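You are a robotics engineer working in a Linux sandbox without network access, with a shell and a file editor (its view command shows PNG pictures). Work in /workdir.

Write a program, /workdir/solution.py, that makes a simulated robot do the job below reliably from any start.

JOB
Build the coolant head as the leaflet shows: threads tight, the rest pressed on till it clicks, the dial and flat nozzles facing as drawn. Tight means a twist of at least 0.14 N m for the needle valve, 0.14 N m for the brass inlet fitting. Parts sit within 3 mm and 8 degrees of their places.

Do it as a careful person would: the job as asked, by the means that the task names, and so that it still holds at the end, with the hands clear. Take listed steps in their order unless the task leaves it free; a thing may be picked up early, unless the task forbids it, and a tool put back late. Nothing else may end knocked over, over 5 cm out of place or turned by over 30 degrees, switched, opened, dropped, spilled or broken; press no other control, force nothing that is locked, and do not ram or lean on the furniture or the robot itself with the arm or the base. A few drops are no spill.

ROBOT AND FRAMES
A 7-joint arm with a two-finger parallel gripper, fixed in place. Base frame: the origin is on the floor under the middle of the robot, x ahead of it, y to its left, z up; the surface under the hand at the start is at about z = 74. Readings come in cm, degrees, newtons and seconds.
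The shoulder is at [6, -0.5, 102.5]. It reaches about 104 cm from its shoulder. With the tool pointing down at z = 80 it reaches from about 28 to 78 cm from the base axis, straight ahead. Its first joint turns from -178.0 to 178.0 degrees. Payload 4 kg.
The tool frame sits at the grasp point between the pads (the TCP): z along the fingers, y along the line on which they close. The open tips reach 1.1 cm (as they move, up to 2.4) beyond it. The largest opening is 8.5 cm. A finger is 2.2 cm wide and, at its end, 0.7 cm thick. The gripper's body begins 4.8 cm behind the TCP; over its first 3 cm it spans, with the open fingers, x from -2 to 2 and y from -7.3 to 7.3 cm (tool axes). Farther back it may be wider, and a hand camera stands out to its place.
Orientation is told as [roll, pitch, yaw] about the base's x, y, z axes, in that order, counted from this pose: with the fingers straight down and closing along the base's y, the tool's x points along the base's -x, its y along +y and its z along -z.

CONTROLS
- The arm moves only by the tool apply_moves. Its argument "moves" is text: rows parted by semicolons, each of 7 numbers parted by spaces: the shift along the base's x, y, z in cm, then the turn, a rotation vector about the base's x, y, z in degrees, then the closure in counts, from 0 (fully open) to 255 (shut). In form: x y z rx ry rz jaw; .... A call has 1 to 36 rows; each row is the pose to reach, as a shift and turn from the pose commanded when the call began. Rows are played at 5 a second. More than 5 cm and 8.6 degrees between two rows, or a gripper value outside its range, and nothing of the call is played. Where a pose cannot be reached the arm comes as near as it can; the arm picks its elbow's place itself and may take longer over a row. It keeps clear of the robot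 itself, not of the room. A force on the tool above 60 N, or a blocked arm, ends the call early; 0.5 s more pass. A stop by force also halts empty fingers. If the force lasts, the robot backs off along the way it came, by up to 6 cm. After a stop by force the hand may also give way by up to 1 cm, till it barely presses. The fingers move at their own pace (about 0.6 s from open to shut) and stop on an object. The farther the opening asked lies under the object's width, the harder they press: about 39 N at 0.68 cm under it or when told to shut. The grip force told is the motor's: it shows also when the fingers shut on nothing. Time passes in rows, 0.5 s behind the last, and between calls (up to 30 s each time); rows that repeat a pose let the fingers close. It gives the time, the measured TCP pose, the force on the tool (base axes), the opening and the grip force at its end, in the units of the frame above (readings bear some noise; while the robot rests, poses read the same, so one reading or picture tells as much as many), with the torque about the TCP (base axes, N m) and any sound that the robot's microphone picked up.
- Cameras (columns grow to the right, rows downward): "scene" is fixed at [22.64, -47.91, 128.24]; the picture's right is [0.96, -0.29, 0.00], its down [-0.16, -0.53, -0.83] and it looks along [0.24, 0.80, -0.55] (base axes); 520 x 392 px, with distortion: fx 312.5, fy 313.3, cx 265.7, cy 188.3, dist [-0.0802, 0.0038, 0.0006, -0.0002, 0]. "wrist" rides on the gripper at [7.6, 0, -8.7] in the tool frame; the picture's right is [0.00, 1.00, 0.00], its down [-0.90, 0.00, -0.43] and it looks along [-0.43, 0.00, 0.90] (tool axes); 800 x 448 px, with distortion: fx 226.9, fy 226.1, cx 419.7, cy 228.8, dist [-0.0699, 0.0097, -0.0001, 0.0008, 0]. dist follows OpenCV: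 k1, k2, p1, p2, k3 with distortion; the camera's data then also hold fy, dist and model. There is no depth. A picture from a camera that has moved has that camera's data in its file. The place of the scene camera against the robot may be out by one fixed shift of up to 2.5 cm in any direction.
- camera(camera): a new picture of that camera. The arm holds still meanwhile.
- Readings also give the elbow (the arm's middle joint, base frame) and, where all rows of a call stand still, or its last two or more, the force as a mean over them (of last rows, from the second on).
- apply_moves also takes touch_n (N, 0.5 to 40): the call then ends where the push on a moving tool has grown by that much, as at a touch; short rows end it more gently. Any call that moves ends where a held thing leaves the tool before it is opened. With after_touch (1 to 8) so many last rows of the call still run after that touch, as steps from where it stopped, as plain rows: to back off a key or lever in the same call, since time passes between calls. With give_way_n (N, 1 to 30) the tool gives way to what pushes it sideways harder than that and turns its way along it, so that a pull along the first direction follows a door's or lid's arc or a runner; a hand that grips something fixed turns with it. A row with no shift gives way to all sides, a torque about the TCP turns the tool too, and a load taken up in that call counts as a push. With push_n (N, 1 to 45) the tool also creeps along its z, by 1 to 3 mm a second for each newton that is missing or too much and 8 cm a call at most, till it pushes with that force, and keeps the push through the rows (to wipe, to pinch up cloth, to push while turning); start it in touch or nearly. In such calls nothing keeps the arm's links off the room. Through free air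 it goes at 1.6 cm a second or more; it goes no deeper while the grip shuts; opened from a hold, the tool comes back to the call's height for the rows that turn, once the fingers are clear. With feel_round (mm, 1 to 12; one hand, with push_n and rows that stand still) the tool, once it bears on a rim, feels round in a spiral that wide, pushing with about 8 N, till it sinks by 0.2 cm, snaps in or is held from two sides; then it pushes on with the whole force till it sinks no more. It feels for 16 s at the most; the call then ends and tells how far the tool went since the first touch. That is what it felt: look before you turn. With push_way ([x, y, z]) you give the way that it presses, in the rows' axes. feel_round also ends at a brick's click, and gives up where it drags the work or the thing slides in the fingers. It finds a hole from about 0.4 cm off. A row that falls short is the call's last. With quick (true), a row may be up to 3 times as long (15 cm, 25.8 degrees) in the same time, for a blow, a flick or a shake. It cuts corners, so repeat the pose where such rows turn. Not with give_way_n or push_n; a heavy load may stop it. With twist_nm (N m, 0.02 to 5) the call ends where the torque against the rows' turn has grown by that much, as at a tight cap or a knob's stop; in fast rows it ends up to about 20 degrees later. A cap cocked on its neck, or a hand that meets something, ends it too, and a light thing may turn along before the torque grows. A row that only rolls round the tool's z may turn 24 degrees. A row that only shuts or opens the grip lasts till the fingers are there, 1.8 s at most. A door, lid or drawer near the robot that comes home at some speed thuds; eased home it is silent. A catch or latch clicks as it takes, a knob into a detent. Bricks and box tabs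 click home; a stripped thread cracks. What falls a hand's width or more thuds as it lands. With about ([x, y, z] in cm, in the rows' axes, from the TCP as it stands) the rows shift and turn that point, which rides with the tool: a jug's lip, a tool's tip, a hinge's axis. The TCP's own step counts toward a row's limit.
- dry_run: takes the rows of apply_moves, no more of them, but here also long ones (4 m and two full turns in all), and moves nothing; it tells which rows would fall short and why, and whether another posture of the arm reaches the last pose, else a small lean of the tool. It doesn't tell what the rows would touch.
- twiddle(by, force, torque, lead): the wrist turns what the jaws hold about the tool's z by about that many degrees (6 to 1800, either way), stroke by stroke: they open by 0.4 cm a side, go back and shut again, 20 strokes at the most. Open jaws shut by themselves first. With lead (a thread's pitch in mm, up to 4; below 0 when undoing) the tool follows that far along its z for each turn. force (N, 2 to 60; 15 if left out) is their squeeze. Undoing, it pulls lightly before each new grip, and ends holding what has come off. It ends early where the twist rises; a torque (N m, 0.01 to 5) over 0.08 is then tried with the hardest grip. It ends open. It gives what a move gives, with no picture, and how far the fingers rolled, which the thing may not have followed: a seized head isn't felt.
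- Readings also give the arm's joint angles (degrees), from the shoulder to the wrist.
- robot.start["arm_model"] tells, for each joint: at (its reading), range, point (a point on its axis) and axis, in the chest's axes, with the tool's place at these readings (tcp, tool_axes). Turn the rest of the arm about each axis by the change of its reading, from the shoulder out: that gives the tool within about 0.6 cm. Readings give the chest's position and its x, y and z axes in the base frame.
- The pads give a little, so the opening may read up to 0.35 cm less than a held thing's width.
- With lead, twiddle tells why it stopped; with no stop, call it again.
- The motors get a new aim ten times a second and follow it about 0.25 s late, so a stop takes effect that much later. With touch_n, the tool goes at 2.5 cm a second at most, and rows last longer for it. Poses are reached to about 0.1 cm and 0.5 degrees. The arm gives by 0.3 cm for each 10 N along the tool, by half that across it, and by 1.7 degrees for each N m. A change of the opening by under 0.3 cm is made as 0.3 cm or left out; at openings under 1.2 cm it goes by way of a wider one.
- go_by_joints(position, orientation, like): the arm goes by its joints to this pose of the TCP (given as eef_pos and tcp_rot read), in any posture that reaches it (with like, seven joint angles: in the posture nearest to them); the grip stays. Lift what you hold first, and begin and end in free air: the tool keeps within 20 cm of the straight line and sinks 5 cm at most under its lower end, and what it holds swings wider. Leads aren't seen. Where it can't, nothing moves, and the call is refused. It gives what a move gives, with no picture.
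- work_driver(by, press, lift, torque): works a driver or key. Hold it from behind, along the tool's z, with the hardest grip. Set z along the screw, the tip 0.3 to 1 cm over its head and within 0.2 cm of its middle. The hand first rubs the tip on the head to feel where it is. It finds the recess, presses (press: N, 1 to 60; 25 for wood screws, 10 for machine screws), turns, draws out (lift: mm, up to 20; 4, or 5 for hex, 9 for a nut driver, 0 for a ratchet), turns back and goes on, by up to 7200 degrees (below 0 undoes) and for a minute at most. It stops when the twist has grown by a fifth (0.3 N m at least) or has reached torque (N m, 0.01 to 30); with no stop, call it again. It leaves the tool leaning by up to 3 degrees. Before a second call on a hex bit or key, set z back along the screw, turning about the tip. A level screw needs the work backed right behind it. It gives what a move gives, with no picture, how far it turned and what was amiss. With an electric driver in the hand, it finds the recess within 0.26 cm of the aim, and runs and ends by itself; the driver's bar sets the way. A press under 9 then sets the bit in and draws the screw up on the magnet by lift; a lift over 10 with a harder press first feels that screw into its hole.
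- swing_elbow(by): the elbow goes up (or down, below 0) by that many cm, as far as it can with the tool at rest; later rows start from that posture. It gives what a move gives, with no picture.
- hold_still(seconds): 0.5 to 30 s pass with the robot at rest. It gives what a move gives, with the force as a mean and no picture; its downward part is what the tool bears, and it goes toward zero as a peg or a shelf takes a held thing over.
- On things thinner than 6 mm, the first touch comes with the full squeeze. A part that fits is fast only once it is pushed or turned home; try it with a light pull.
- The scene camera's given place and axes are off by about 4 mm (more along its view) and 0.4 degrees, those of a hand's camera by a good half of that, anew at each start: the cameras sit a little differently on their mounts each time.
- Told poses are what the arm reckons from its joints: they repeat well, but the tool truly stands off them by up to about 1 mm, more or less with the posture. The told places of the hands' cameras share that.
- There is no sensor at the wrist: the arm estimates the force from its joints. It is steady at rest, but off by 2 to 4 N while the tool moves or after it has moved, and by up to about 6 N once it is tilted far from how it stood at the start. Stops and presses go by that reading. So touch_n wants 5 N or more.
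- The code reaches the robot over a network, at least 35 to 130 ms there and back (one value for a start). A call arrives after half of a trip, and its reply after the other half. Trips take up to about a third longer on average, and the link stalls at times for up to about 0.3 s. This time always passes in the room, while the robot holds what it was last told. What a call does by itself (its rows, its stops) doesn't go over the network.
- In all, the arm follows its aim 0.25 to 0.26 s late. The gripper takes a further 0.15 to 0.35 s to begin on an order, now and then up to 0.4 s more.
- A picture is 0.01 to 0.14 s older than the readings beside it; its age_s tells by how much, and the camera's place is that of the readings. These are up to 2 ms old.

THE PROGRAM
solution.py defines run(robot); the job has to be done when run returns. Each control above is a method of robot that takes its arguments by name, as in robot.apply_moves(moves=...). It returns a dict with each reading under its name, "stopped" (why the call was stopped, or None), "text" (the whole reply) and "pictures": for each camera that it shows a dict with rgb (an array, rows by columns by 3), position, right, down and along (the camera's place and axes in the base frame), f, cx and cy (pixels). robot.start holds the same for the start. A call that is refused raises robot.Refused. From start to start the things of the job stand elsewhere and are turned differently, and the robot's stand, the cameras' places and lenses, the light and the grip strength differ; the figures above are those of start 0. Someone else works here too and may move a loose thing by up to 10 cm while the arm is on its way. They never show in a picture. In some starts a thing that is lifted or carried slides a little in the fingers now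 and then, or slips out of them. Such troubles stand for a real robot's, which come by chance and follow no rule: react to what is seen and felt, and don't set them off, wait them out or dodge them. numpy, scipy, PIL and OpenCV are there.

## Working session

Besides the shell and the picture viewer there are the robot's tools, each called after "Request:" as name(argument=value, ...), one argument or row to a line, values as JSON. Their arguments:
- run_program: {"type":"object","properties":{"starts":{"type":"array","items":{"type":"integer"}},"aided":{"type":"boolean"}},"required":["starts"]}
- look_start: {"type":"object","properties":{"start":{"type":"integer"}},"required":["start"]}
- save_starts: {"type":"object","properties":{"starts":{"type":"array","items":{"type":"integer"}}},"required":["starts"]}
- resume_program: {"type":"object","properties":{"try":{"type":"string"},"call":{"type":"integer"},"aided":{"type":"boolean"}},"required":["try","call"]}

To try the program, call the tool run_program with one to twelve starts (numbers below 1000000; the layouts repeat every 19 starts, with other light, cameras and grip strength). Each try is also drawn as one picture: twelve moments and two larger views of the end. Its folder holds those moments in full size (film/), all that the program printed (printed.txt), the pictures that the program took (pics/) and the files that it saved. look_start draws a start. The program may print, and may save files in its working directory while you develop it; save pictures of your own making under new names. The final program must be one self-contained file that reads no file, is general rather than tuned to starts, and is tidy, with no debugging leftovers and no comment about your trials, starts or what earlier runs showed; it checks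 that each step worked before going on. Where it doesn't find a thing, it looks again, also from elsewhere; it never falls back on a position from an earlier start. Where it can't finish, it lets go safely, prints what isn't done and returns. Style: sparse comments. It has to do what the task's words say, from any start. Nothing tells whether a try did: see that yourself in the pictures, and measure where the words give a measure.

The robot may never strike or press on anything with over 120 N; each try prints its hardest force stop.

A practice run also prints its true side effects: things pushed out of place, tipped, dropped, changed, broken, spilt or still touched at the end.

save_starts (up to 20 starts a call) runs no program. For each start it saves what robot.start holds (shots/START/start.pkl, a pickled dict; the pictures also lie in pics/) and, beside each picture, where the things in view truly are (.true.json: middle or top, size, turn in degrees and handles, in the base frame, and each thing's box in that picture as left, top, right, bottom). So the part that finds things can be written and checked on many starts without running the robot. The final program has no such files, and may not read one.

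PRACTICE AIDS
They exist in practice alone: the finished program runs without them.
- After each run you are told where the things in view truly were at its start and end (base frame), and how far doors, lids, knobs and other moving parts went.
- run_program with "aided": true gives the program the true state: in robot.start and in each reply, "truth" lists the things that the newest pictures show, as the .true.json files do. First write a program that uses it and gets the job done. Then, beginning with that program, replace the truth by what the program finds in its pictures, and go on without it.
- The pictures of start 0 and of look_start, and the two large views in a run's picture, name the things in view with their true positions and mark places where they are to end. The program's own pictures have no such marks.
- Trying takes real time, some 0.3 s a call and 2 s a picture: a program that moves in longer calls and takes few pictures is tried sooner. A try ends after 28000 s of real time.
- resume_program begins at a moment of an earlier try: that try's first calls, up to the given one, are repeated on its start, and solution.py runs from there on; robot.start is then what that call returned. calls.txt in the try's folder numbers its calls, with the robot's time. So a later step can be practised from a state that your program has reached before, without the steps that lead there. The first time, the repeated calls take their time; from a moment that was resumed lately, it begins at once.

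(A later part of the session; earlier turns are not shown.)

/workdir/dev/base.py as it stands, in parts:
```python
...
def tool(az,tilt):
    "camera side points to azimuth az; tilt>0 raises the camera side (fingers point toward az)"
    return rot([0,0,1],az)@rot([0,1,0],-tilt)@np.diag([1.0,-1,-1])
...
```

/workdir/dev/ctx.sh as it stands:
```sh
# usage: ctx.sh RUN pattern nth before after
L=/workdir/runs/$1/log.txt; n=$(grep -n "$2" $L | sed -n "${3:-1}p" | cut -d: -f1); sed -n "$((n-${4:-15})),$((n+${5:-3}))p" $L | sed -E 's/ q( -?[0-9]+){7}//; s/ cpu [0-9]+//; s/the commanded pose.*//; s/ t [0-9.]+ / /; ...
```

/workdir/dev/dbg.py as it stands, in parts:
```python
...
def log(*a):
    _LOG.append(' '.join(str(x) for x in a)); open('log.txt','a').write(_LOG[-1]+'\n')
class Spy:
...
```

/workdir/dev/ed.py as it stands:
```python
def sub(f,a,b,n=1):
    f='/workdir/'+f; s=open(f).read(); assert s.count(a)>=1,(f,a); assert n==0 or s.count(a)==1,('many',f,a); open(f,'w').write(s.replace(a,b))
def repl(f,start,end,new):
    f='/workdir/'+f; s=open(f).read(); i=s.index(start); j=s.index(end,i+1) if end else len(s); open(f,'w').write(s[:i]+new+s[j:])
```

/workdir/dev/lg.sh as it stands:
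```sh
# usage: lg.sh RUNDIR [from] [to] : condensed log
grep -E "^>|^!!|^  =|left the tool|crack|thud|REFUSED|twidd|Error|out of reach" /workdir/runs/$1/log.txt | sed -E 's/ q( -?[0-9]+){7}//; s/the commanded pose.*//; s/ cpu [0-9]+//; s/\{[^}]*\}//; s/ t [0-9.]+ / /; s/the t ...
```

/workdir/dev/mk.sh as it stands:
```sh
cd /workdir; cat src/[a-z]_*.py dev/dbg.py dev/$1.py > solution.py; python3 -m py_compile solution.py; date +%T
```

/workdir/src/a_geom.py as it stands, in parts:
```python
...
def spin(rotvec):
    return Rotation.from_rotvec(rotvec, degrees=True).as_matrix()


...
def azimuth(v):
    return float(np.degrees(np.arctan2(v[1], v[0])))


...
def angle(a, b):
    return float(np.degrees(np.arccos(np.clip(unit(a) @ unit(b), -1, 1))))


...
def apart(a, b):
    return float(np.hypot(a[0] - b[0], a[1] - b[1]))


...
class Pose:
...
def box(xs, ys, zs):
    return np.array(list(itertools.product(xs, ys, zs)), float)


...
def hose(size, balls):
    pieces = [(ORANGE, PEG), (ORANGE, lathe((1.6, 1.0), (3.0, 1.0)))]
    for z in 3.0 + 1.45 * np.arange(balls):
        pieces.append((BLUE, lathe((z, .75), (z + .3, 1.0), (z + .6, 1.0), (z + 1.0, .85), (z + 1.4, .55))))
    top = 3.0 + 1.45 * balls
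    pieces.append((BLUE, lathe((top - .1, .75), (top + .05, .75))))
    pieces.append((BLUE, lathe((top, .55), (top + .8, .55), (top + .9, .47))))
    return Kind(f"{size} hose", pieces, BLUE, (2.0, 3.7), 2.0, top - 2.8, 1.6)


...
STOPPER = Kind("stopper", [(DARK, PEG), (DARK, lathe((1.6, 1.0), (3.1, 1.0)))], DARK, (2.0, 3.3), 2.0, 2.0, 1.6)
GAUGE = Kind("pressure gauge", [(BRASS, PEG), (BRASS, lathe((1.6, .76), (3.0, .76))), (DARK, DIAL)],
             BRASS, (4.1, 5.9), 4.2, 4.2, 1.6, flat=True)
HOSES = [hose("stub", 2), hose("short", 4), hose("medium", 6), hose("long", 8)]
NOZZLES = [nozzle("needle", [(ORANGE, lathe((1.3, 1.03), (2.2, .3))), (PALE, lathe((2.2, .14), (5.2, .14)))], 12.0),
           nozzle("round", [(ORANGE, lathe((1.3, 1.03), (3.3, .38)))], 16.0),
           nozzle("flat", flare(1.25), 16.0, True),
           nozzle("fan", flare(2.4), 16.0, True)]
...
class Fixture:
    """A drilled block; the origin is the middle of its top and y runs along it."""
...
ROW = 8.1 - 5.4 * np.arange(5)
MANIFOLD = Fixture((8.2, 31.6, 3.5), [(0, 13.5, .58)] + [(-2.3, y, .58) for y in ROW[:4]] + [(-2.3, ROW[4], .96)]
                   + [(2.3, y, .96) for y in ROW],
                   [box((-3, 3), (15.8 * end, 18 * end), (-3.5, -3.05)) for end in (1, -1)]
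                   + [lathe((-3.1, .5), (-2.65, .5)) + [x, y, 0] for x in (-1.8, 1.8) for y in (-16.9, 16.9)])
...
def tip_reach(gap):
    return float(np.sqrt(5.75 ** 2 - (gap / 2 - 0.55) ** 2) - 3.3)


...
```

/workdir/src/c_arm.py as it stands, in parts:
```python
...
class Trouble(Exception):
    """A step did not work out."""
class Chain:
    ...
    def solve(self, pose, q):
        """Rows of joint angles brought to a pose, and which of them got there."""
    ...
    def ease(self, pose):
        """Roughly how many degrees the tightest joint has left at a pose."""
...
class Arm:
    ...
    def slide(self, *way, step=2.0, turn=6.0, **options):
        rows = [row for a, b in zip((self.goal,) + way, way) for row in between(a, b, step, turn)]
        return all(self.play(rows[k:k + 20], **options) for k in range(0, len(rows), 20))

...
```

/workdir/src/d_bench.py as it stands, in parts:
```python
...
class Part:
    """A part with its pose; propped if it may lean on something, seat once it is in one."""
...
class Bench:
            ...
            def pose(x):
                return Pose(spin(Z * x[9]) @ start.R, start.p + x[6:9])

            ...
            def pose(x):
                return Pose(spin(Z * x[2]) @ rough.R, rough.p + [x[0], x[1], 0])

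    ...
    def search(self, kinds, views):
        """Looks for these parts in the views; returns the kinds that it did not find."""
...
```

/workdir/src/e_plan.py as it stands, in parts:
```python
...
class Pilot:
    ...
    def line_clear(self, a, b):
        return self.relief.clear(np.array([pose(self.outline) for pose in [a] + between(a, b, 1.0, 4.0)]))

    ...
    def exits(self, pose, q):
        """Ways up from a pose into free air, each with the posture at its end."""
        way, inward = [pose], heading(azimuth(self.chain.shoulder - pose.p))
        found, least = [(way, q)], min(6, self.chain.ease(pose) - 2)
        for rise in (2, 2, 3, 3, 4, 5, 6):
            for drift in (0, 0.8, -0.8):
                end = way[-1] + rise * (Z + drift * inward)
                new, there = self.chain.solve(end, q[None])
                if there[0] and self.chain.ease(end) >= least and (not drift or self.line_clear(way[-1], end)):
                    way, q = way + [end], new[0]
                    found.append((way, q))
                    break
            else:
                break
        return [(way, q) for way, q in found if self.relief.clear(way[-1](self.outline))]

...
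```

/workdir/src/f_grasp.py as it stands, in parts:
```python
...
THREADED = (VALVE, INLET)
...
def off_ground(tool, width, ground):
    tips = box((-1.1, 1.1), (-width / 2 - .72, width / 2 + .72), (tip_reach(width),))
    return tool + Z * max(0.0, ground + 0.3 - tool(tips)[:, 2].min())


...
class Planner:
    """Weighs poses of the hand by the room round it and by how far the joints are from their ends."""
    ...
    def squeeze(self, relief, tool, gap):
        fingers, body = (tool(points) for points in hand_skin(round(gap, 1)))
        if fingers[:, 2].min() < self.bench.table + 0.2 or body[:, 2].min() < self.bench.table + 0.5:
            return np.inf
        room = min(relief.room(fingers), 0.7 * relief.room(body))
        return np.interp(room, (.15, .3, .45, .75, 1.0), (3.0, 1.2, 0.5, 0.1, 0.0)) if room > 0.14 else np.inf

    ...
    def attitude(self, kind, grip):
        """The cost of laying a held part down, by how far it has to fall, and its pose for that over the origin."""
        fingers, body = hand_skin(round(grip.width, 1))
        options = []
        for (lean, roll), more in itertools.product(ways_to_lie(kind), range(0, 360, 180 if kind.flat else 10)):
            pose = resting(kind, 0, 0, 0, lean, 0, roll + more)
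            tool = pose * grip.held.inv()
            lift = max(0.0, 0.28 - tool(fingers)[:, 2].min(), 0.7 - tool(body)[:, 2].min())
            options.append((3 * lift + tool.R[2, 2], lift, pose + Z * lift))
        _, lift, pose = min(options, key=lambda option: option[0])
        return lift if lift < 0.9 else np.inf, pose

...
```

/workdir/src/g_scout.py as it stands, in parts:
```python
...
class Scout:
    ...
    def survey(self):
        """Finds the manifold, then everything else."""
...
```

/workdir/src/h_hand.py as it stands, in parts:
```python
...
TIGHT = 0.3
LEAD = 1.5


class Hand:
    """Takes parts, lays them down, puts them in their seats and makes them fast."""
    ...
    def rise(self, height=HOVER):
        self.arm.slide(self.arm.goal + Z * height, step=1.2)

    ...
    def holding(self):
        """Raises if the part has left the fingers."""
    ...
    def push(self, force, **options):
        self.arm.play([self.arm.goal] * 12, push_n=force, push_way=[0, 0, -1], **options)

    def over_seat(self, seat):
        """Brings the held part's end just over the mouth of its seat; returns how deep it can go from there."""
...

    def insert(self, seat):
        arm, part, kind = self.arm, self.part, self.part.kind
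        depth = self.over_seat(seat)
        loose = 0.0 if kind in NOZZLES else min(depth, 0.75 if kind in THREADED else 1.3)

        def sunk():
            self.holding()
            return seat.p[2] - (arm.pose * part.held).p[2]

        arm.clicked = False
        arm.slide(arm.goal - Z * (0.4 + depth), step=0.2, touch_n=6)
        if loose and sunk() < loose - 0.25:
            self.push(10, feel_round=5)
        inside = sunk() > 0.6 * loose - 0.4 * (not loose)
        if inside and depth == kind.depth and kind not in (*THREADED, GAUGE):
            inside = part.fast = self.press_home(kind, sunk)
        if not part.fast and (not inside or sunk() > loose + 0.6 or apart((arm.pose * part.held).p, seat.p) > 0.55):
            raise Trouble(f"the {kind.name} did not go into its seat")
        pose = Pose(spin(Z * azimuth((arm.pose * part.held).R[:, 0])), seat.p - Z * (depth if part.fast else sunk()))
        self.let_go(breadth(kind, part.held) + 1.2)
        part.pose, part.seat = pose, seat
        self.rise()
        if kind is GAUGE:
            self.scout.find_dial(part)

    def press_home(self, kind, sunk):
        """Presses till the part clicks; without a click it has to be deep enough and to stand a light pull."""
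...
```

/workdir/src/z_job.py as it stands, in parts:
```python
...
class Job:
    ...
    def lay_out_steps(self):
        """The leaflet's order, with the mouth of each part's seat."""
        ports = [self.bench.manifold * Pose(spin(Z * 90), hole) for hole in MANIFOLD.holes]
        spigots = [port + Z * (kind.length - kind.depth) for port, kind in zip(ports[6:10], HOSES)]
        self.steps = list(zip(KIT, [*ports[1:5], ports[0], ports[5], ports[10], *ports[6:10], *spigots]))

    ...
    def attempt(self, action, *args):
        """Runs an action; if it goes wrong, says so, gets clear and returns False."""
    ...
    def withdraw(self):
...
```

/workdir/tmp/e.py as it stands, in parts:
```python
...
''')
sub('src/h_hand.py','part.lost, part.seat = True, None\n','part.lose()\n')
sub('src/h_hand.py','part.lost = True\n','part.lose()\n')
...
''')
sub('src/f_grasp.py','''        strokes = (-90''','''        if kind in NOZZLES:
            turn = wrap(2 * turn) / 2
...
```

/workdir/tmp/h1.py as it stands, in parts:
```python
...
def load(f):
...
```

```bash
cd /workdir; grep -n "no clear way" -B4 -A12 runs/026_start49/log.txt | sed -E 's/ cpu [0-9]+//; s/ +/ /g; s/ F [-0-9. ]+gap/ gap/' | cut -c1-150 | head -32; grep -A18 "= stock" runs/026_start49/log.txt | head -17; tail -22 dev/lib.py
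```

```text
355- = push 30 lat 0.03 rad 0.08 dz -0.12 CLICK Fz 29.9 
356- #284 apply 3r [0 0 0 0 0 0 142] t 974.2 p 58.82 -3.56 82.61 q 2 43 10 86 -8 52 -80 gap 3.8
357- #285 apply 4r [0 0 4.5 0 0 0 142] t 975.6 p 58.84 -3.6 85.48 q 2 40 10 85 -8 55 -80 gap 3.8
358-> take stub hose G(r1.4 c0.0 t0 w2.0 o4.4 sq0)
359:!! take there is no clear way for the hand
360-> back_off
361- #286 apply 4r [0 0 4.5 0 0 0 142] t 977.7 p 58.86 -3.61 89.91 q 2 37 11 82 -7 62 -80 gap 3.8
362-> take stub hose G(r1.4 c0.0 t0 w2.0 o4.4 sq0)
363:!! take there is no clear way for the hand
364-> back_off
365-> take stub hose G(r1.5 c0.1 t20 w2.0 o4.4 sq0)
366- #287 apply 3r [0 0 0 0 0 0 91] t 980.5 p 58.87 -3.62 89.87 q 2 37 11 82 -7 62 -80 gap 5.48
367- #288 go_by dq 0 t 983.3 p 62.21 -4.55 91.45 q 1 39 7 75 -2 65 -40 gap 5.48
368- #289 go_by dq 1 t 986.2 p 65.53 -5.6 93.34 q -1 41 3 68 5 67 1 gap 5.48
369- #290 go_by dq 0 t 989.0 p 68.85 -6.71 95.42 q -1 43 1 60 10 70 42 gap 5.48
370- #291 go_by dq 1 t 991.9 p 71.93 -8.0 97.82 q -2 45 -3 53 15 73 83 gap 5.48
371- #292 go_by dq 0 t 994.8 p 74.56 -9.48 100.42 q -3 47 -5 46 20 75 125 gap 5.48
372- #293 apply 11r [0 -0 -19 0 0 -0 91] t 997.8 p 74.55 -9.54 81.44 q -3 56 -3 64 24 50 115 gap 5.48
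373- #294 camera
374- = refit 21 stub hose like 0.98 sight 1.00 mid [73.67 -8.29 74.93] moved [ 0.05 -0.01 0. ] turn 0.4 
375- #295 apply 3r [0 0 0 0 0 0 125] t 1000.1 p 74.59 -9.55 81.39 q -3 56 -3 64 24 50 115 gap 4.4
  = stock 14 missing [] table 73.93 
      short hose [66.13 -8.31 79.58]  
      long hose [ 66.06 -13.11  82.48]  
      medium hose [ 65.93 -22.7   81.03]  
      stub hose [73.61 -8.29 74.93]  
      needle valve [74.9  16.43 75.08]  
      needle valve [72.2  45.99 75.08]  
      needle valve [67.66  6.69 75.08]  
      needle valve [63.35 22.1  75.08]  
      pressure gauge [ 41.24 -17.92  75.03]  
      inlet fitting [48.29 35.13 75.23]  
      stopper [41.23 48.29 74.93]  
      flat nozzle [41.53  9.56 74.75]  
      round nozzle [ 84.87 -21.52  74.82]  
      fan nozzle [46.35 -7.48 74.75]  
      needle nozzle [40.43 -7.57 74.67] 
> take needle valve  G(r0.0 c0.8 t45 w2.6 o5.0 sq1) cpu 31
def tint(view):
    pal=np.array([[255,0,0],[220,220,0],[255,130,0],[0,80,255],[160,0,200],[255,255,255],[50,50,50]],np.float32)
    return np.clip(view.maps@pal,0,255).astype(np.uint8)
def topmap(b,k=0.4):
    h=b.relief().heights-b.table
    im=cv2.applyColorMap(np.clip(h/30*255,0,255).astype(np.uint8),cv2.COLORMAP_JET)[...,::-1].copy()
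    im[h<-1]=(90,90,90); im[(h<-1)&b.usable]=(200,190,170)
    for p in b.others():
        a,c=[tuple(int(v) for v in b.cells(p.pose(Z*z))[::-1]) for z in (p.kind.length,0)]
        cv2.circle(im,c,4,(255,0,255),-1)
    for r in (50,70,90): cv2.circle(im,(750,750),int(r/CELL),(0,0,0),1)
    im=im[750:1500,150:1400][::-1,::-1]
    return cv2.resize(im,None,fx=k,fy=k,interpolation=cv2.INTER_AREA)
def replay_survey(d,n=None):
    s=int(d.split('start')[-1]); d='/workdir/runs/'+d; job=Job(Dummy(s)); b=job.bench
    n=n or int(re.search(r'stock (\d+)',open(d+'/log.txt').read())[1])
    F=sorted(glob.glob(d+'/pics/*_wrist.png'),key=lambda f:int(f.split('/')[-1].split('_')[0]))[1:]
    views=[loadview(f[:-4],job.arm.eye) for f in F[:n]]
    for v in views:
        if not b.manifold: b.find_manifold(v)
    b.calibrate(views); job.arm.eye.learn_bench(views)
    return job,views,F
```

```bash
cd /workdir; cat dev/ed.py; python3 - <<'E'
import re
s=open('src/e_plan.py').read()
old="""            for drift in (0, 0.8, -0.8):
                end = way[-1] + rise * (Z + drift * inward)
                new, there = self.chain.solve(end, q[None])
                if there[0] and self.chain.ease(end) >= least and (not drift or self.line_clear(way[-1], end)):"""
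new="""            for drift, ease in ((0, least), (0.8, least), (-0.8, least), (0, -10)):
                end = way[-1] + rise * (Z + drift * inward)
                new, there = self.chain.solve(end, q[None])
                if there[0] and self.chain.ease(end) >= ease and (not drift or self.line_clear(way[-1], end)):"""
assert old in s
open('src/e_plan.py','w').write(s.replace(old,new))
E
cat > dev/e12.py <<'E'
exec(open('/workdir/dev/j1.py').read()) if False else None
_n=[0]; _V=[None]
def _truth(arm,kind):
    T=arm.robot.camera(camera='wrist').get('truth') or []
    if isinstance(T,dict): T=T['things']
    t=[t for t in T if kind.name.split()[0] in t['name'] and np.linalg.norm(np.array(t['centre'])-arm.pose.p)<6]
    return t[0] if t else None
def _show(self,tag):
    arm,part=self.arm,self.part; t=_truth(arm,part.kind)
    if not t: return tag+' ?'
    d=np.array(t['centre'])-(arm.pose*part.held)(part.kind.middle); y=arm.pose.R[:,1]
    return '%s[l%.2f r%.2f z%.2f tilt %d]'%(tag,d@y,d@np.cross(y,Z),d[2],t['tilt'])
_MARGIN=[0.3]
def off_ground(tool, width, ground):
    tips = box((-1.1, 1.1), (-width / 2 - .72, width / 2 + .72), (tip_reach(width),))
    return tool + Z * max(0.0, ground + _MARGIN[0] - tool(tips)[:, 2].min())
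_sq=Planner.squeeze
def _squeeze(self,relief,tool,gap):
    t=self.bench.table; self.bench.table=t-0.3+_MARGIN[0]
    try: return _sq(self,relief,tool,gap)
    finally: self.bench.table=t
Planner.squeeze=_squeeze
def _insert(self,seat):
    arm,part,kind=self.arm,self.part,self.part.kind
    depth=self.over_seat(seat); _n[0]+=1
    out=['%s %s t%.0f gap %.2f'%(kind.name[:4],_V[0],90-angle(part.held.R[:,2],-Z),arm.gap),_show(self,'pre')]
    sunk=lambda: seat.p[2]-(arm.pose*part.held).p[2]
    top=arm.goal; y=arm.pose.R[:,1]; r=np.cross(y,Z)
    spots=[(0,0),(0,1),(0,-1),(.87,.5),(-.87,.5),(.87,-.5),(-.87,-.5),(0,2),(0,-2),(.87,1.5),(-.87,1.5),(.87,-1.5),(-.87,-1.5),(1.74,0),(-1.74,0)]
    ss=[]
    for a,b in spots:
        at=top+0.17*(a*y+b*r)
        if a or b: arm.slide(arm.goal+Z*0.35,at-Z*0.1,step=0.4)
        arm.slide(at-Z*(0.4+depth),step=0.12,touch_n=5); self.holding(); ss.append('%.2f'%sunk())
        if sunk()>0.35: break
    out+=['peck (%.1f,%.1f)'%(a,b),*ss,_show(self,'post')]
    if 0.35<sunk()<min(depth,1.3)-0.25:
        p=arm.pose.p; self.push(10,feel_round=3); d=arm.pose.p-p
        out+=['feel l%.2f r%.2f sunk %.2f'%(d@y,d@r,sunk()),_show(self,'end')]
    log('  = EXP',*out); print(*out)
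    self.rise()
Hand.insert=_insert
def run(robot):
    job=Job(Spy(robot)); job.scout.survey(); job.lay_out_steps()
    job.bench.parts+=[Part(kind,seat-Z*kind.depth) for kind,seat in job.steps[:5]]
    for p,(k,s) in zip(job.bench.parts[-5:],job.steps): p.seat=s; p.fast=True
    stub=HOSES[0]
    for step,v,zone,margin in [(5,'m30',(2.0,3.3),.3),(5,'m15',(1.9,3.3),.15)]+[(7,'low30',(2.0,3.7),.3),(7,'high15',(3.2,5.2),.15),(7,'low15',(2.0,3.7),.15)]*2:
        kind,seat=job.steps[step]; kind.zone=zone; _MARGIN[0]=margin; _V[0]=v; n=_n[0]
        for k in range(8):
            job.attempt(job.advance,kind,seat,k)
            if _n[0]>n: break
    job.withdraw()
E
sed -i 1d dev/e12.py; cat dev/j1.py dev/e12.py > dev/xp.py; sh dev/mk.sh xp
```

```text
def sub(f,a,b,n=1):
    f='/workdir/'+f; s=open(f).read(); assert s.count(a)>=1,(f,a); assert n==0 or s.count(a)==1,('many',f,a); open(f,'w').write(s.replace(a,b))
def repl(f,start,end,new):
    f='/workdir/'+f; s=open(f).read(); i=s.index(start); j=s.index(end,i+1) if end else len(s); open(f,'w').write(s[:i]+new+s[j:])
20:08:41
```

Request:
run_program(
  starts=[52,48],
  aided=true,
)

```text
start 52: the program ran to its end; ended at 685 s after 401 calls; force stops 0; side effects: none; picture: runs/027_start52/film.png
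truly, at the start (base frame, cm): needle valve middle [43.2, 41.8, 75.1], turned 119.0 degrees; needle valve middle [69.9, 14.7, 75.1], turned -54.0 degrees; needle valve middle [44.4, 35.0, 75.1], turned 146.0 degrees; needle valve middle [67.5, 40.1, 75.1], turned 70.0 degrees; brass inlet fitting middle [52.5, 46.3, 75.2], turned -95.0 degrees; black stopper middle [66.2, -1.9, 75.0], turned 93.0 degrees; pressure gauge middle [62.3, 17.7, 75.1], turned 165.0 degrees; stub coolant hose middle [38.8, 4.9, 75.0], turned -81.0 degrees; short coolant hose middle [62.1, -14.6, 79.6], turned -86.0 degrees; medium coolant hose middle [63.0, -29.0, 81.1], turned -86.0 degrees; long coolant hose middle [62.4, -19.4, 82.5], turned -86.0 degrees; needle nozzle middle [53.8, -22.8, 74.7], turned -137.0 degrees; round nozzle middle [81.1, -11.1, 74.9], turned 22.0 degrees; flat nozzle middle [53.9, -28.4, 74.8], turned -81.0 degrees; fan nozzle middle [63.4, -37.4, 74.8], turned 58.0 degrees; valve block middle [56.0, 34.5, 75.2], turned -90.0 degrees
truly, at the end (base frame, cm): needle valve middle [43.2, 41.8, 75.1], turned 119.0 degrees; needle valve middle [69.9, 14.7, 75.1], turned -54.0 degrees; needle valve middle [44.4, 35.0, 75.1], turned 146.0 degrees; needle valve middle [67.5, 40.1, 75.1], turned 70.0 degrees; brass inlet fitting middle [52.5, 46.3, 75.2], turned -95.0 degrees; black stopper middle [43.4, -31.6, 75.0], turned -59.0 degrees; pressure gauge middle [62.3, 17.7, 75.1], turned 165.0 degrees; stub coolant hose middle [33.3, -43.0, 75.0], turned 107.0 degrees; short coolant hose middle [62.1, -14.6, 79.6], turned -86.0 degrees; medium coolant hose middle [63.0, -29.0, 81.1], turned -86.0 degrees; long coolant hose middle [62.4, -19.4, 82.5], turned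 -86.0 degrees; needle nozzle middle [53.8, -22.8, 74.7], turned -137.0 degrees; round nozzle middle [81.1, -11.1, 74.9], turned 22.0 degrees; flat nozzle middle [53.9, -28.4, 74.8], turned -81.0 degrees; fan nozzle middle [63.4, -37.4, 74.8], turned 58.0 degrees; hose block middle [62.4, -19.4, 75.2], turned -86.0 degrees
stop m30 t28 gap 2.00 pre[l-0.23 r-0.15 z-0.02 tilt 1] peck (0.9,1.5) -0.05 0.06 -0.01 0.00 -0.02 -0.03 -0.02 -0.05 -0.04 1.14 post[l-0.19 r-0.19 z0.00 tilt 1]
stop m15 t51 gap 1.96 pre[l-0.11 r-0.21 z0.08 tilt 0] peck (0.9,1.5) -0.00 0.14 0.02 0.02 0.03 0.02 0.04 0.03 0.03 0.97 post[l-0.24 r-0.20 z0.04 tilt 0]
stub low30 t45 gap 2.08 pre[l-0.10 r-0.26 z0.13 tilt 1] peck (0.9,0.5) 0.13 0.20 0.12 1.16 post[l-0.18 r-0.25 z0.18 tilt 1]
stub high15 t61 gap 1.96 pre[l-0.22 r-0.23 z0.11 tilt 1] peck (0.0,2.0) 0.13 0.13 0.10 0.13 0.11 0.11 0.10 0.92 post[l-0.22 r-0.25 z0.13 tilt 1] feel l0.08 r-0.23 sunk 1.55 end[l-0.25 r-0.21 z0.17 tilt 2]
stub low15 t51 gap 2.04 pre[l-0.09 r-0.21 z0.02 tilt 1] peck (-1.7,0.0) 0.02 0.19 0.02 0.04 0.04 0.02 0.00 0.05 0.04 0.13 0.06 0.02 0.03 0.04 0.01 post[l-0.13 r-0.19 z0.03 tilt 1]
stub low30 t51 gap 2.04 pre[l-0.16 r-0.26 z0.03 tilt 0] peck (0.0,1.0) 0.03 1.20 post[l-0.10 r-0.25 z0.02 tilt 0]
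stub high15 t61 gap 1.92 pre[l-0.22 r-0.18 z0.13 tilt 1] peck (0.9,1.5) 0.10 0.12 0.10 0.10 0.09 0.12 0.09 0.20 0.09 1.58 post[l-0.20 r-0.11 z0.10 tilt 1]
stub low15 t51 gap 2.04 pre[l-0.14 r-0.20 z0.06 tilt 1] peck (0.9,0.5) 0.09 0.14 0.04 1.10 post[l-0.07 r-0.18 z0.12 tilt 1]

start 48: the program ran to its end; ended at 851 s after 454 calls; force stops 0; side effects: none; picture: runs/027_start48/film.png
truly, at the start (base frame, cm): needle valve middle [58.2, 31.3, 75.1], turned 90.0 degrees; needle valve middle [45.5, 23.8, 75.1], turned -124.0 degrees; needle valve middle [41.6, 49.8, 75.1], turned 101.0 degrees; needle valve middle [67.7, 50.9, 75.1], turned -140.0 degrees; brass inlet fitting middle [42.5, 44.0, 75.2], turned 4.0 degrees; black stopper middle [71.5, 68.3, 75.0], turned 127.0 degrees; pressure gauge middle [73.3, 7.3, 75.1], turned 19.0 degrees; stub coolant hose middle [41.4, -24.1, 75.0], turned -60.0 degrees; short coolant hose middle [58.5, 5.5, 79.6], turned -101.0 degrees; medium coolant hose middle [55.8, -8.7, 81.1], turned -101.0 degrees; long coolant hose middle [57.6, 0.8, 82.5], turned -101.0 degrees; needle nozzle middle [78.9, -6.1, 74.7], turned 111.0 degrees; round nozzle middle [66.8, -20.4, 74.9], turned 169.0 degrees; flat nozzle middle [82.1, 11.9, 74.8], turned 173.0 degrees; fan nozzle middle [66.2, 21.2, 74.8], turned 153.0 degrees; hose block middle [57.6, 0.8, 75.2], turned -101.0 degrees
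truly, at the end (base frame, cm): needle valve middle [58.2, 31.3, 75.1], turned 90.0 degrees; needle valve middle [45.5, 23.8, 75.1], turned -124.0 degrees; needle valve middle [41.6, 49.8, 75.1], turned 101.0 degrees; needle valve middle [67.7, 50.9, 75.1], turned -140.0 degrees; brass inlet fitting middle [42.5, 44.0, 75.2], turned 4.0 degrees; black stopper middle [37.2, 34.2, 75.0], turned -110.0 degrees; pressure gauge middle [73.3, 7.3, 75.1], turned 19.0 degrees; stub coolant hose middle [43.2, -24.4, 75.0], turned -1.0 degrees; short coolant hose middle [58.5, 5.5, 79.6], turned -101.0 degrees; medium coolant hose middle [55.8, -8.7, 81.1], turned -101.0 degrees; long coolant hose middle [57.6, 0.8, 82.5], turned -101.0 degrees; needle nozzle middle [78.9, -6.1, 74.7], turned 111.0 degrees; round nozzle middle [66.8, -20.4, 74.9], turned 169.0 degrees; flat nozzle middle [82.1, 11.9, 74.8], turned 173.0 degrees; fan nozzle middle [66.2, 21.2, 74.8], turned 153.0 degrees; hose block middle [57.6, 0.8, 75.2], turned -101.0 degrees
trying again: the hand was stopped on its way
stop m30 t51 gap 2.01 pre[l-0.03 r-0.13 z0.12 tilt 3] peck (-1.7,0.0) 0.14 0.18 0.14 0.24 0.13 0.13 0.16 0.19 0.12 0.26 0.14 0.15 0.14 0.17 0.17 post[l-0.03 r-0.08 z0.17 tilt 3]
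stop m15 t51 gap 2.01 pre[l-0.04 r-0.02 z0.14 tilt 2] peck (0.9,0.5) 0.12 0.22 0.13 0.84 post[l0.00 r-0.01 z0.15 tilt 3]
stub low30 t45 gap 2.09 pre[l-0.20 r-0.12 z0.08 tilt 2] peck (0.0,2.0) 0.11 0.09 0.11 0.10 0.10 0.09 0.07 1.30 post[l-0.09 r-0.10 z0.06 tilt 2]
stub high15 t57 gap 1.94 pre[l0.06 r-0.00 z0.10 tilt 1] peck (0.0,0.0) 1.54 post[l0.18 r-0.05 z0.19 tilt 1]
stub low15 t51 gap 2.09 pre[l-0.08 r-0.08 z0.19 tilt 1] peck (0.9,1.5) 0.35 0.28 0.23 0.30 0.23 0.25 0.22 0.30 0.22 0.38 post[l-0.05 r-0.05 z0.14 tilt 1] feel l-0.10 r0.03 sunk 1.45 end[l-0.13 r-0.05 z0.20 tilt 1]
stub low30 t51 gap 2.09 pre[l-0.08 r-0.08 z0.19 tilt 2] peck (0.0,1.0) 0.20 0.94 post[l-0.14 r-0.13 z0.19 tilt 2] feel l0.01 r-0.09 sunk 1.55 end[l-0.06 r-0.05 z0.10 tilt 0]
stub high15 t57 gap 1.94 pre[l0.17 r0.01 z-0.10 tilt 1] peck (0.0,0.0) 1.37 post[l0.16 r0.00 z-0.17 tilt 1]
trying again: the hand did not get to its place
stub low15 t45 gap 2.09 pre[l-0.17 r-0.04 z0.17 tilt 1] peck (0.9,1.5) 0.17 0.28 0.15 0.29 0.16 0.16 0.15 0.24 0.15 0.98 post[l-0.15 r-0.04 z0.14 tilt 1]
```

```bash
cd /workdir; cat > tmp/b1.py <<'E'
import sys,glob,re,pickle,numpy as np,collections
np.set_printoptions(precision=2,suppress=True,linewidth=170)
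D=collections.defaultdict(list)
for d in sorted(sum([glob.glob('/workdir/runs/'+g) for g in sys.argv[1:]],[])):
    try: L=open(d+'/log.txt').read().split('\n')
    except: continue
    cur=None; tab=re.search(r'table (\S+)','\n'.join(L)); row=[]
    for l in L:
        m=re.search(r'= inhand (\d+) (.*?) like',l)
        if m:
            try: h=pickle.load(open(d+'/hand%03d.pkl'%int(m[1]),'rb')); cur=(m[2],h); feel=False
            except: cur=None
        if '= push 10 feel' in l: feel=True
        if l.startswith('!!'): cur=None
        m=re.search(r'letgo end \[(.*?)\]',l)
        if m and cur:
            e=np.array(m[1].split(),float); R=cur[1]['tool'][0]; y=R[:,1]; t=np.degrees(np.arccos(-R[2,2]))
            if t>18 and 'nozzle' not in cur[0] and cur[0] not in('short hose','medium hose','long hose'):
                D[cur[0]].append((e@y,e@np.cross(y,[0,0,1]),feel)); row.append('%s%s(%.2f,%.2f)'%(cur[0].split()[-1][:2] if 'hose' not in cur[0] else 'SH','*'*feel,*D[cur[0]][-1][:2]))
            cur=None
    if row: print(d[-7:],tab and tab[1],*row)
for k,v in D.items():
    v=np.array(v); f=v[:,2]>0; print(k,len(v),'feel',f.sum(),'mean',v[f,:2].mean(0),'sd',v[f,:2].std(0))
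E
python3 tmp/b1.py '02[0-6]*'; grep -h "= stock" runs/027*/log.txt
```

```text
start44 73.97 va(0.02,0.05) va*(0.09,0.07) va(0.06,-0.00) va(0.06,-0.01) fi(0.13,0.01) st*(0.04,-0.04) ga*(0.17,0.15) SH(0.02,-0.01)
start45 73.92 va(-0.06,-0.02) va(-0.01,-0.04) va*(0.03,-0.08) va*(0.00,-0.05) fi(-0.06,0.06) st(0.00,0.04) ga*(-0.00,0.10) SH*(0.06,0.01)
start46 73.93 va*(0.09,-0.23) va*(0.72,0.34)
start47 73.89 va*(0.06,-0.47) va(0.09,0.09) va*(0.07,-0.02) va(0.05,0.04) fi(-0.01,0.00) st(0.00,0.00) ga(0.05,0.05) SH*(0.01,0.47)
start48 73.92 va(-0.04,0.01) va(0.06,0.04) va(0.06,0.10) va(0.10,0.08) fi(0.10,0.10) st*(0.10,0.09) ga(0.08,-0.04) SH*(0.05,0.36)
start49 73.93 va(0.04,0.00) va(0.08,0.07) va(0.05,0.09) va(0.09,0.09) fi(0.05,-0.06) st(0.08,0.05) ga(0.04,0.03) SH*(0.04,0.25)
start50 73.93 va(0.07,-0.02) va*(0.12,0.14) va(0.09,0.09) va(0.09,0.06) fi(-0.01,-0.05) st*(0.03,0.09) ga(0.03,0.01) SH*(0.09,0.27)
start51 73.89 va(0.07,-0.08) va*(0.09,-0.30) va*(0.17,-0.10) va*(0.08,-0.16) fi(-0.02,0.01) st*(0.03,-0.12) ga*(0.01,-0.04) SH*(0.06,0.37)
start52 73.91 va*(0.12,0.07) va*(0.13,0.06) va(0.13,0.10) va(0.09,0.11) fi(0.11,0.01) st*(0.11,0.18) ga*(0.10,-0.25)
needle valve 34 feel 13 mean [ 0.14 -0.06] sd [0.17 0.2 ]
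inlet fitting 8 feel 0 mean [nan nan] sd [nan nan]
stopper 8 feel 5 mean [0.06 0.04] sd [0.04 0.11]
pressure gauge 8 feel 4 mean [ 0.07 -0.01] sd [0.07 0.16]
stub hose 7 feel 6 mean [0.05 0.29] sd [0.02 0.14]
  = stock 14 missing [] table 73.95 
  = stock 15 missing [] table 73.88 /workdir/tmp/b1.py:23: RuntimeWarning: Mean of empty slice.
  v=np.array(v); f=v[:,2]>0; print(k,len(v),'feel',f.sum(),'mean',v[f,:2].mean(0),'sd',v[f,:2].std(0))
numpy/_core/_methods.py:136: RuntimeWarning: invalid value encountered in divide
  ret = um.true_divide(
numpy/_core/_methods.py:222: RuntimeWarning: Degrees of freedom <= 0 for slice
  ret = _var(a, axis=axis, dtype=dtype, out=out, ddof=ddof,
numpy/_core/_methods.py:180: RuntimeWarning: invalid value encountered in divide
  arrmean = um.true_divide(arrmean, div, out=arrmean,
numpy/_core/_methods.py:211: RuntimeWarning: invalid value encountered in divide
  ret = um.true_divide(
```

```bash
cd /workdir; cat src/b_view.py; cat tmp/h2.py
```

```text
# ---------------------------------------------------------------- pictures

def ramp(v, low, high):
    return np.clip((v - low) / (high - low), 0, 1)


def chroma(rgb):
    im = cv2.GaussianBlur(rgb.astype(np.float32), (0, 0), 0.6) + 6
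    return np.log(im[..., 0] / im[..., 1]), np.log(im[..., 1] / im[..., 2]), im.mean(-1)


def disc(radius):
    return cv2.getStructuringElement(cv2.MORPH_ELLIPSE, (2 * radius + 1,) * 2)


def peaks(image, least, radius):
    """Indices of the local maxima above a level, highest first."""
    i, j = np.nonzero((image > least) & (image == cv2.dilate(image, disc(radius))))
    order = np.argsort(-image[i, j])
    return i[order], j[order]


class Eye:
    """What has been learnt about a camera: its seat on the mount and the bench's colour in it."""

    def __init__(self):
        self.shift, self.turn, self.bench = np.zeros(3), np.zeros(3), None

    def learn_bench(self, views):
        found = []
        for view in views:
            u, v, grey = chroma(view.rgb)
            wood = (u > .09) & (u < .36) & (v > .1) & (v < .4) & (grey > 50)
            found.append(np.c_[u[wood], v[wood], grey[wood]])
        self.bench = np.median(np.vstack(found), 0)


class View:
    def __init__(self, picture, eye, tool=None, gap=FULL_GAP):
        self.rgb, self.eye, self.tool, self.gap = np.asarray(picture["rgb"]), eye, tool, gap
        axes = np.array([picture[k] for k in ("right", "down", "along")]).T
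        self.told = Pose(Rotation.from_matrix(axes).as_matrix(), picture["position"])
        self.focal = np.array([picture["f"], picture.get("fy", picture["f"])])
        self.centre = np.array([picture["cx"], picture["cy"]])
        self.dist = np.array(picture.get("dist", np.zeros(5)), float)
        self.size = np.array(self.rgb.shape[1::-1])
        self.reseat()

    def reseat(self):
        self.cam = self.told * Pose(spin(self.eye.turn), self.eye.shift)

    def project(self, points, cam=None):
        cam = cam or self.cam
        q = (np.asarray(points, float) - cam.p) @ cam.R
        xy = q[..., :2] / np.maximum(q[..., 2:], 1e-3)
        xy *= np.minimum(1, 4 / np.maximum(np.linalg.norm(xy, axis=-1, keepdims=True), 1e-9))
        x, y = xy[..., 0], xy[..., 1]
        k1, k2, p1, p2, k3 = self.dist
        r = x * x + y * y
        g = 1 + r * (k1 + r * (k2 + r * k3))
        bent = np.stack([x * g + 2 * p1 * x * y + p2 * (r + 2 * x * x), y * g + p1 * (r + 2 * y * y) + 2 * p2 * x * y], -1)
        return bent * self.focal + self.centre

    def on_plane(self, uv, z):
        K = np.array([[self.focal[0], 0, self.centre[0]], [0, self.focal[1], self.centre[1]], [0, 0, 1]])
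        xy = cv2.undistortPoints(np.asarray(uv, float).reshape(-1, 1, 2), K, self.dist)[:, 0]
        rays = np.c_[xy, np.ones(len(xy))] @ self.cam.R.T
        return self.cam.p + rays * (z - self.cam.p[2]) / np.minimum(rays[:, 2:], -1e-3)

    def sample(self, image, points):
        uv = self.project(points)
        return ndimage.map_coordinates(image, [uv[..., 1], uv[..., 0]], order=1, mode="nearest")

    def scale(self, point):
        """Pixels per cm at a point."""
        return self.focal[0] / np.linalg.norm(point - self.cam.p, axis=-1)

    def cover(self, solids, grow=0):
        """Mask of the pixels that convex solids cover."""
        mask = np.zeros(self.rgb.shape[:2], np.uint8)
        for solid in solids:
            mesh = skin(solid, 1.5) if len(solid) == 8 else solid
            mesh = mesh[(mesh - self.cam.p) @ self.cam.R[:, 2] > 0.5]
            if len(mesh) > 2:
                cv2.fillConvexPoly(mask, cv2.convexHull(np.round(self.project(mesh) * 8).astype(np.int32)), 1, 8, 3)
        return (cv2.dilate(mask, disc(grow)) if grow else mask) > 0

    def hand(self):
        return self.cover([self.tool(v) for v in hand_pieces(self.gap)[:15]], 4)

    def shows(self, points, rim=6):
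        uv = np.round(self.project(points)).astype(int)
        inside = ((uv >= rim) & (uv < self.size - rim)).all(-1)
        uv = np.clip(uv, 0, self.size - 1)
        return inside & ~self.hand[uv[..., 1], uv[..., 0]]

    def light(self):
        return self.rgb[..., 1].astype(np.float32) + self.rgb[..., 2] + 20

    def maps(self):
        """How much each pixel looks like each of the kit's colours, and like the bench."""
        u, v, grey = chroma(self.rgb)
        u, v, grey = u - self.eye.bench[0], v - self.eye.bench[1], grey / self.eye.bench[2]
        reddish = ramp(.27 * u - v, -.06, .06)
        yellowish = ramp(.32 * v + .12 - u, -.06, .06)
        unblue = ramp(v, -.5, -.36)
        warmth = (u + v + self.eye.bench[:2].sum()) * grey
        black = ramp(-grey, -.8, -.55) * ramp(-warmth, -.17, -.06) * unblue * ramp(-u, -.2, -.1)
        return np.stack([
            ramp(u, .15, .65) * reddish,
            ramp(v, .08, .36) * yellowish,
            ramp(u, .1, .42) * (1 - reddish) * (1 - yellowish),
            ramp(-v, .28, .6),
            np.maximum(black, cv2.dilate(black, disc(1)) * ramp(-grey, -.75, -.5)),
            ramp(-(u + v), .1, .26) * unblue * ramp(-u, 0, .06) * ramp(grey, .55, .8),
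            ramp(-np.hypot(u, v), -.15, -.08) * ramp(grey, .25, .38)], -1).astype(np.float32)

    def spots(self, z, step=0.2):
        """Dark round spots on a bright ground, as points in the plane z."""
        span = np.arange(-42, 42, step)
        grid = [self.cam.p[0], self.cam.p[1], z] + np.stack(np.meshgrid(span, span, [0.0]), -1)[:, :, 0]
        light = np.log(np.maximum(self.sample(self.light, grid), 20))
        hoop = disc(7) - np.pad(disc(6), 1)
        depth = cv2.erode(cv2.GaussianBlur(light, (0, 0), 0.8), hoop) - cv2.GaussianBlur(light, (0, 0), 2.2)
        found = grid[peaks(depth, 0.12, 8)]
        return found[self.shows(found)][:60]

    def hole(self, point, radius):
        """The pixel at the middle of a dark circle near a point, if its edge is seen all round."""
        spokes = ring(1.0, 0.0, 32)
        if not self.shows(point + 1.4 * radius * spokes).all() or unit(self.cam.p - point)[2] < 0.55:
            return None
        span = np.arange(-.6, .61, .06)
        tries = point + np.stack(np.meshgrid(span, span, [0.0]), -1).reshape(-1, 1, 3)
        edge = np.log(self.sample(self.light, tries + spokes * (radius + .13)) / self.sample(self.light, tries + spokes * (radius - .13)))
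        score = np.minimum(edge, 0.4).mean(1)
        if not score.max() > 0.15:
            return None
        point, radii = tries[score.argmax(), 0], radius + np.arange(-.25, .251, .01)
        basis = np.c_[spokes[:, :2], np.ones(32)]
        for _ in range(2):
            rise = np.maximum(np.gradient(self.sample(self.light, point + spokes[:, None] * radii[:, None]), axis=1), 0) ** 3
            found = rise @ radii / (rise.sum(1) + 1e-9)
            circle = np.linalg.lstsq(basis, found, rcond=None)[0]
            point = point + [circle[0], circle[1], 0]
        return self.project(point) if np.std(basis @ circle - found) < 0.04 else None


class Patch:
    """A window of a view, round some points, in which a drawn part is compared with the picture.

    Pale pixels within the solids dial count as the gauge's; what is below ground is not drawn.
    Between the fingers a part is in deep shade, where orange passes for red and steel is not pale.
    """

    def __init__(self, view, kind, points, hidden, dial, held=False, ground=0.0):
        self.view, self.kind, self.ground = view, kind, ground
        uv, self.scale = view.project(points), view.scale(points.mean(0))
        self.low = np.clip(np.floor(uv.min(0) - 0.9 * self.scale - 2), 0, view.size - 2).astype(int)
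        high = np.clip(np.ceil(uv.max(0) + 0.9 * self.scale + 2), self.low + 2, view.size).astype(int)
        self.step = 2 if self.scale > 14 else 3
        self.shape = tuple(high - self.low)
        window = np.s_[self.low[1]:high[1], self.low[0]:high[0]]
        self.seen = view.maps[window][..., kind.colours]
        self.weight = np.full(self.seen.shape, self.scale ** -0.5, np.float32)
        self.weight[view.hand[window]] *= [float(held and c not in (DARK, PALE)) for c in kind.colours]
        self.weight[hidden[window]] = 0
        if PALE in kind.colours:
            self.weight[..., kind.colours.index(PALE)] *= 0.0 if held else 0.5
        if held and ORANGE in kind.colours:
            self.seen[..., 0] += view.maps[window][..., RED]
        if kind is GAUGE:
            face = view.maps[window][..., PALE] * view.cover(dial, 2)[window]
            self.seen[..., 1] = np.minimum(self.seen[..., 1] + face, 1)

    def draw(self, pose):
        kind, k = self.kind, self.step
        world = np.maximum(pose(kind.points), [-np.inf, -np.inf, self.ground])
        uv = np.round(((self.view.project(world) - self.low + .5) * k - .5) * 16).astype(np.int32)
        far = np.linalg.norm(world - self.view.cam.p, axis=1)
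        ends = np.cumsum([0] + [len(v) for _, v in kind.pieces])
        canvas = np.zeros((self.shape[1] * k, self.shape[0] * k, 3), np.uint8)
        for i in np.argsort([-far[a:b].mean() for a, b in zip(ends, ends[1:])]):
            paint = [255 * (c == kind.colours.index(kind.pieces[i][0])) for c in range(3)]
            cv2.fillConvexPoly(canvas, cv2.convexHull(uv[ends[i]:ends[i + 1]]), paint, cv2.LINE_AA, 4)
        small = cv2.resize(canvas.astype(np.float32), self.shape, interpolation=cv2.INTER_AREA)
        return cv2.GaussianBlur(small, (0, 0), 0.7)[..., :len(kind.colours)] / 255

    def misfit(self, pose, blur=0.0):
        error = (self.draw(pose) - self.seen) * self.weight
        return (cv2.GaussianBlur(error, (0, 0), blur) if blur else error).ravel()

    def centred(self, pose):
        """The pose moved level to where its drawing lies best on the picture."""
        reach, mark = int(1.3 * self.scale), pose(self.kind.mark)
        worth = np.pad((2 * self.seen - 0.8) * self.weight ** 2, ((reach, reach), (reach, reach), (0, 0)))
        shift = np.array(cv2.minMaxLoc(cv2.matchTemplate(worth, self.draw(pose), cv2.TM_CCORR))[3]) - reach
        return pose + (self.view.on_plane(self.view.project(mark) + shift, mark[2])[0] - mark)

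    def sums(self, pose):
        """Overlap of drawing and picture, the drawing, the picture near it, and the drawing were all in sight."""
        drawn = self.draw(pose)
        near = cv2.dilate(drawn.max(-1), disc(int((1.2 if self.kind is STOPPER else 0.5) * self.scale) + 1))[..., None] > 0.3
        d, s = drawn * self.weight, self.seen * self.weight
        return np.array([(d * s).sum(), (d * d).sum(), (s * s * near).sum(), (drawn * drawn).sum() / self.scale])


class Match:
    """How well pictures bear out a pose: likeness from 0 to 1, the share in sight, and how much it explains."""

    def __init__(self, patches, pose):
        both, drawn, seen, whole = sum((patch.sums(pose) for patch in patches), np.full(4, 1e-6))
        self.pose, self.likeness, self.sight = pose, 2 * both / (drawn + seen + 0.5), drawn / (whole + 0.5)
        self.gain = 2 * both - drawn


def fit(patches, make, start, steps, slack, blurs=(2.0, 0.0)):
    """Gauss-Newton on the parameters of the pose make(); slack is the spread allowed about the start."""
    x, steps, stiff = np.array(start, float), np.array(steps, float), 0.06 / np.array(slack, float)

    def residual(x, blur):
        pose = make(x)
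        return np.concatenate([patch.misfit(pose, blur) for patch in patches] + [(x - start) * stiff])

    for blur in blurs:
        r = residual(x, blur)
        for _ in range(8):
            J = np.array([residual(x + d, blur) - residual(x - d, blur) for d in np.diag(steps)], float).T / 2
            move = np.clip(-np.linalg.solve(J.T @ J + 1e-6 * np.eye(len(x)), J.T @ r), -15, 15)
            tries = [(x + move * steps * f, residual(x + move * steps * f, blur)) for f in (1.6, 1.0, 0.4)]
            new, r_new = min(tries, key=lambda t: t[1] @ t[1])
            if r_new @ r_new >= r @ r:
                break
            x, r = new, r_new
            if np.abs(move).max() < 0.1:
                break
    return Match(patches, make(x))
exec(open('/workdir/tmp/h1.py').read().split("if __name__")[0])
ims=[]; want=sys.argv[1]
for f in sorted(sum([glob.glob(f'/workdir/runs/{d}/hand*.pkl') for d in sys.argv[2:]],[])):
    v,kind,tool,held,hidden,out=load(f); axis=held.R[:,2]
    if want not in kind.name: continue
    L=open(f.rsplit('/',1)[0]+'/log.txt').read().split('\n'); n=int(f[-7:-4]); i=[k for k,l in enumerate(L) if l.startswith('  = inhand %d '%n)][0]
    res=[]
    for l in L[i+1:]:
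        if l.startswith(('>','  = inhand')): break
        if l.startswith(('  = push','!!')): res.append(l[4:].replace('push 10 feel','').replace('insert','')[:60])
    pads=held.p+axis*((Z*(tip_reach(v.gap)-1.1)-held.p)@axis); P=patch_of(v,kind,tool*held,hidden)
    def sits(x): return held.turned(np.cross(axis,Y)*x[0]+Y*x[3],pads)+Y*x[1]+axis*x[2]
    b=fit([P],lambda x:tool*sits(x),np.zeros(4),[1,.04,.04,2],[1,.02,.1,3]); r=rotvec((tool.inv()*b.pose).R@held.R.T)
    print(len(ims),f[-14:-4],'rel %.0f pitch %.0f gap %.2f'%(angle(axis,-Z),r[1],v.gap),*res[:1],'FAIL'*any('did not' in x for x in res))
    g=(255*(v.rgb/255.)**.55).astype(np.uint8)
    im=overlay(v,kind,tool*held,200,.6,g); cv2.putText(im,'%d %s'%(len(ims),'FAIL'*any('did not' in x for x in res)),(2,14),0,.5,(255,0,255),2); ims.append(im)
save('/workdir/tmp/v.png',mont(ims,7))
```

```bash
cd /workdir; python3 - <<'E'
exec(open('dev/ed.py').read())
sub('src/a_geom.py','MANIFOLD = Fixture((8.2, 31.6, 3.5)','MANIFOLD = Fixture((8.2, 31.6, 3.42)')
sub('src/a_geom.py','(-3.5, -3.05))','(-3.42, -3.05))')
sub('src/a_geom.py','(z + .3, 1.0), (z + .6, 1.0)','(z + .3, 1.03), (z + .6, 1.03)')
sub('src/f_grasp.py','ground + 0.3 - tool(tips)','ground + 0.2 - tool(tips)')
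sub('src/f_grasp.py','self.bench.table + 0.2 or body[:, 2].min() < self.bench.table + 0.5','self.bench.table + 0.1 or body[:, 2].min() < self.bench.table + 0.4')
sub('src/f_grasp.py','max(0.0, 0.28 - tool(fingers)[:, 2].min(), 0.7 - tool(body)[:, 2].min())','max(0.0, 0.18 - tool(fingers)[:, 2].min(), 0.6 - tool(body)[:, 2].min())')
repl('src/h_hand.py','    def insert(self, seat):','        pose = Pose(spin(Z * azimuth((arm.pose * part.held).R[:, 0])), seat.p - Z','''    def peck(self, depth, sunk):
        """Tries the end at spots round its aim, lifting in between, and stays at the one where it sinks deepest."""
        arm, depths = self.arm, []
        across = arm.goal.R[:, 1]
        spots = [arm.goal + 0.2 * spin(Z * turn) @ across * (turn > 0) for turn in (0, 30, 90, 330, 150, 270, 210)]
        for k in range(len(spots) + 1):
            spot = spots[k if k < len(spots) else np.argmax(depths)]
            if k:
                arm.slide(arm.goal + Z * 0.4, spot, step=0.4)
            arm.slide(spot - Z * (0.4 + depth), step=0.15, touch_n=9)
            depths.append(sunk())
            if depths[-1] > 0.55:
                return

    def insert(self, seat):
        arm, part, kind = self.arm, self.part, self.part.kind
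        depth = self.over_seat(seat)
        loose = 0.0 if kind in NOZZLES else min(depth, 0.75 if kind in THREADED else 1.3)

        def sunk():
            self.holding()
            return seat.p[2] - (arm.pose * part.held).p[2]

        arm.clicked = False
        if kind in PIVOTING:
            self.peck(depth, sunk)
        else:
            arm.slide(arm.goal - Z * (0.4 + depth), step=0.2, touch_n=6)
        if loose and sunk() < loose - 0.25:
            self.push(10, feel_round=5)
        inside = sunk() > 0.6 * loose - 0.4 * (not loose)
        if inside and depth == kind.depth and kind not in (*THREADED, GAUGE):
            inside = part.fast = self.press_home(kind, sunk)
        beside = sunk() > (loose if kind in THREADED else kind.depth) + 0.6 or apart((arm.pose * part.held).p, seat.p) > 0.55
        if not part.fast and (beside or not inside):
            raise Trouble(f"the {kind.name} did not go into its seat")
''')
sub('src/h_hand.py','LEAD = 1.5\n','LEAD = 1.5\nPIVOTING = (STOPPER, HOSES[0])  # these tip over between the pads when they are dragged on a rim\n')
E
cat > dev/e12.py <<'E'
_n=[0]; _V=[None]
def _truth(arm,kind):
    T=arm.robot.camera(camera='wrist').get('truth') or []
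    t=[t for t in T if kind.name.split()[0] in t['name'] and np.linalg.norm(np.array(t['centre'])-arm.pose.p)<6]
    return t[0] if t else None
def _show(self,tag):
    arm,part=self.arm,self.part; t=_truth(arm,part.kind)
    if not t: return tag+' ?'
    d=np.array(t['centre'])-(arm.pose*part.held)(part.kind.middle); y=arm.pose.R[:,1]
    return '%s[%.2f %.2f z%.2f t%d]'%(tag,d@y,d@np.cross(y,Z),d[2],t['tilt'])
_rng=np.random.default_rng(5)
def _insert(self,seat):
    arm,part,kind=self.arm,self.part,self.part.kind
    depth=self.over_seat(seat); _n[0]+=1; y=arm.pose.R[:,1]; r=np.cross(y,Z)
    out=['%s t%.0f d%.2f'%(kind.name[:4],90-angle(part.held.R[:,2],-Z),depth)]
    ss=[]
    def sunk():
        self.holding(); e=(arm.pose*part.held).p-seat.p; ss.append('%.2f'%-e[2]); return -e[2]
    def off(): e=(arm.pose*part.held).p-seat.p; return '(%.2f,%.2f)'%(e@y,e@r)
    if _V[0]:
        a=_rng.uniform(0,6.3); arm.slide(arm.goal+_V[0]*(np.cos(a)*y+np.sin(a)*r)); out.append('inj'+off())
    self.peck(depth,sunk); out+=ss+[off()]
    if sunk()<min(depth,1.3)-0.25:
        out.append(_show(self,'mid')); self.push(10,feel_round=5)
        out+=['feel %.2f'%sunk(),off()]
    out.append(_show(self,'end'))
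    log('  = EXP',*out); print(*out)
    self.rise()
Hand.insert=_insert
def run(robot):
    job=Job(Spy(robot)); job.scout.survey(); job.lay_out_steps(); print('table %.2f'%job.bench.table)
    job.bench.parts+=[Part(kind,seat-Z*kind.depth) for kind,seat in job.steps[:5]]
    for p,(k,s) in zip(job.bench.parts[-5:],job.steps): p.seat=s; p.fast=True
    for step,v in [(5,0),(5,0),(5,.2),(7,0),(7,0),(7,0),(7,.2),(7,.2),(7,.3)]:
        kind,seat=job.steps[step]; _V[0]=v; n=_n[0]
        for k in range(8):
            job.attempt(job.advance,kind,seat,k)
            if _n[0]>n: break
    job.withdraw()
E
cat dev/j1.py dev/e12.py > dev/xp.py; sh dev/mk.sh xp
```

```text
20:21:24
```

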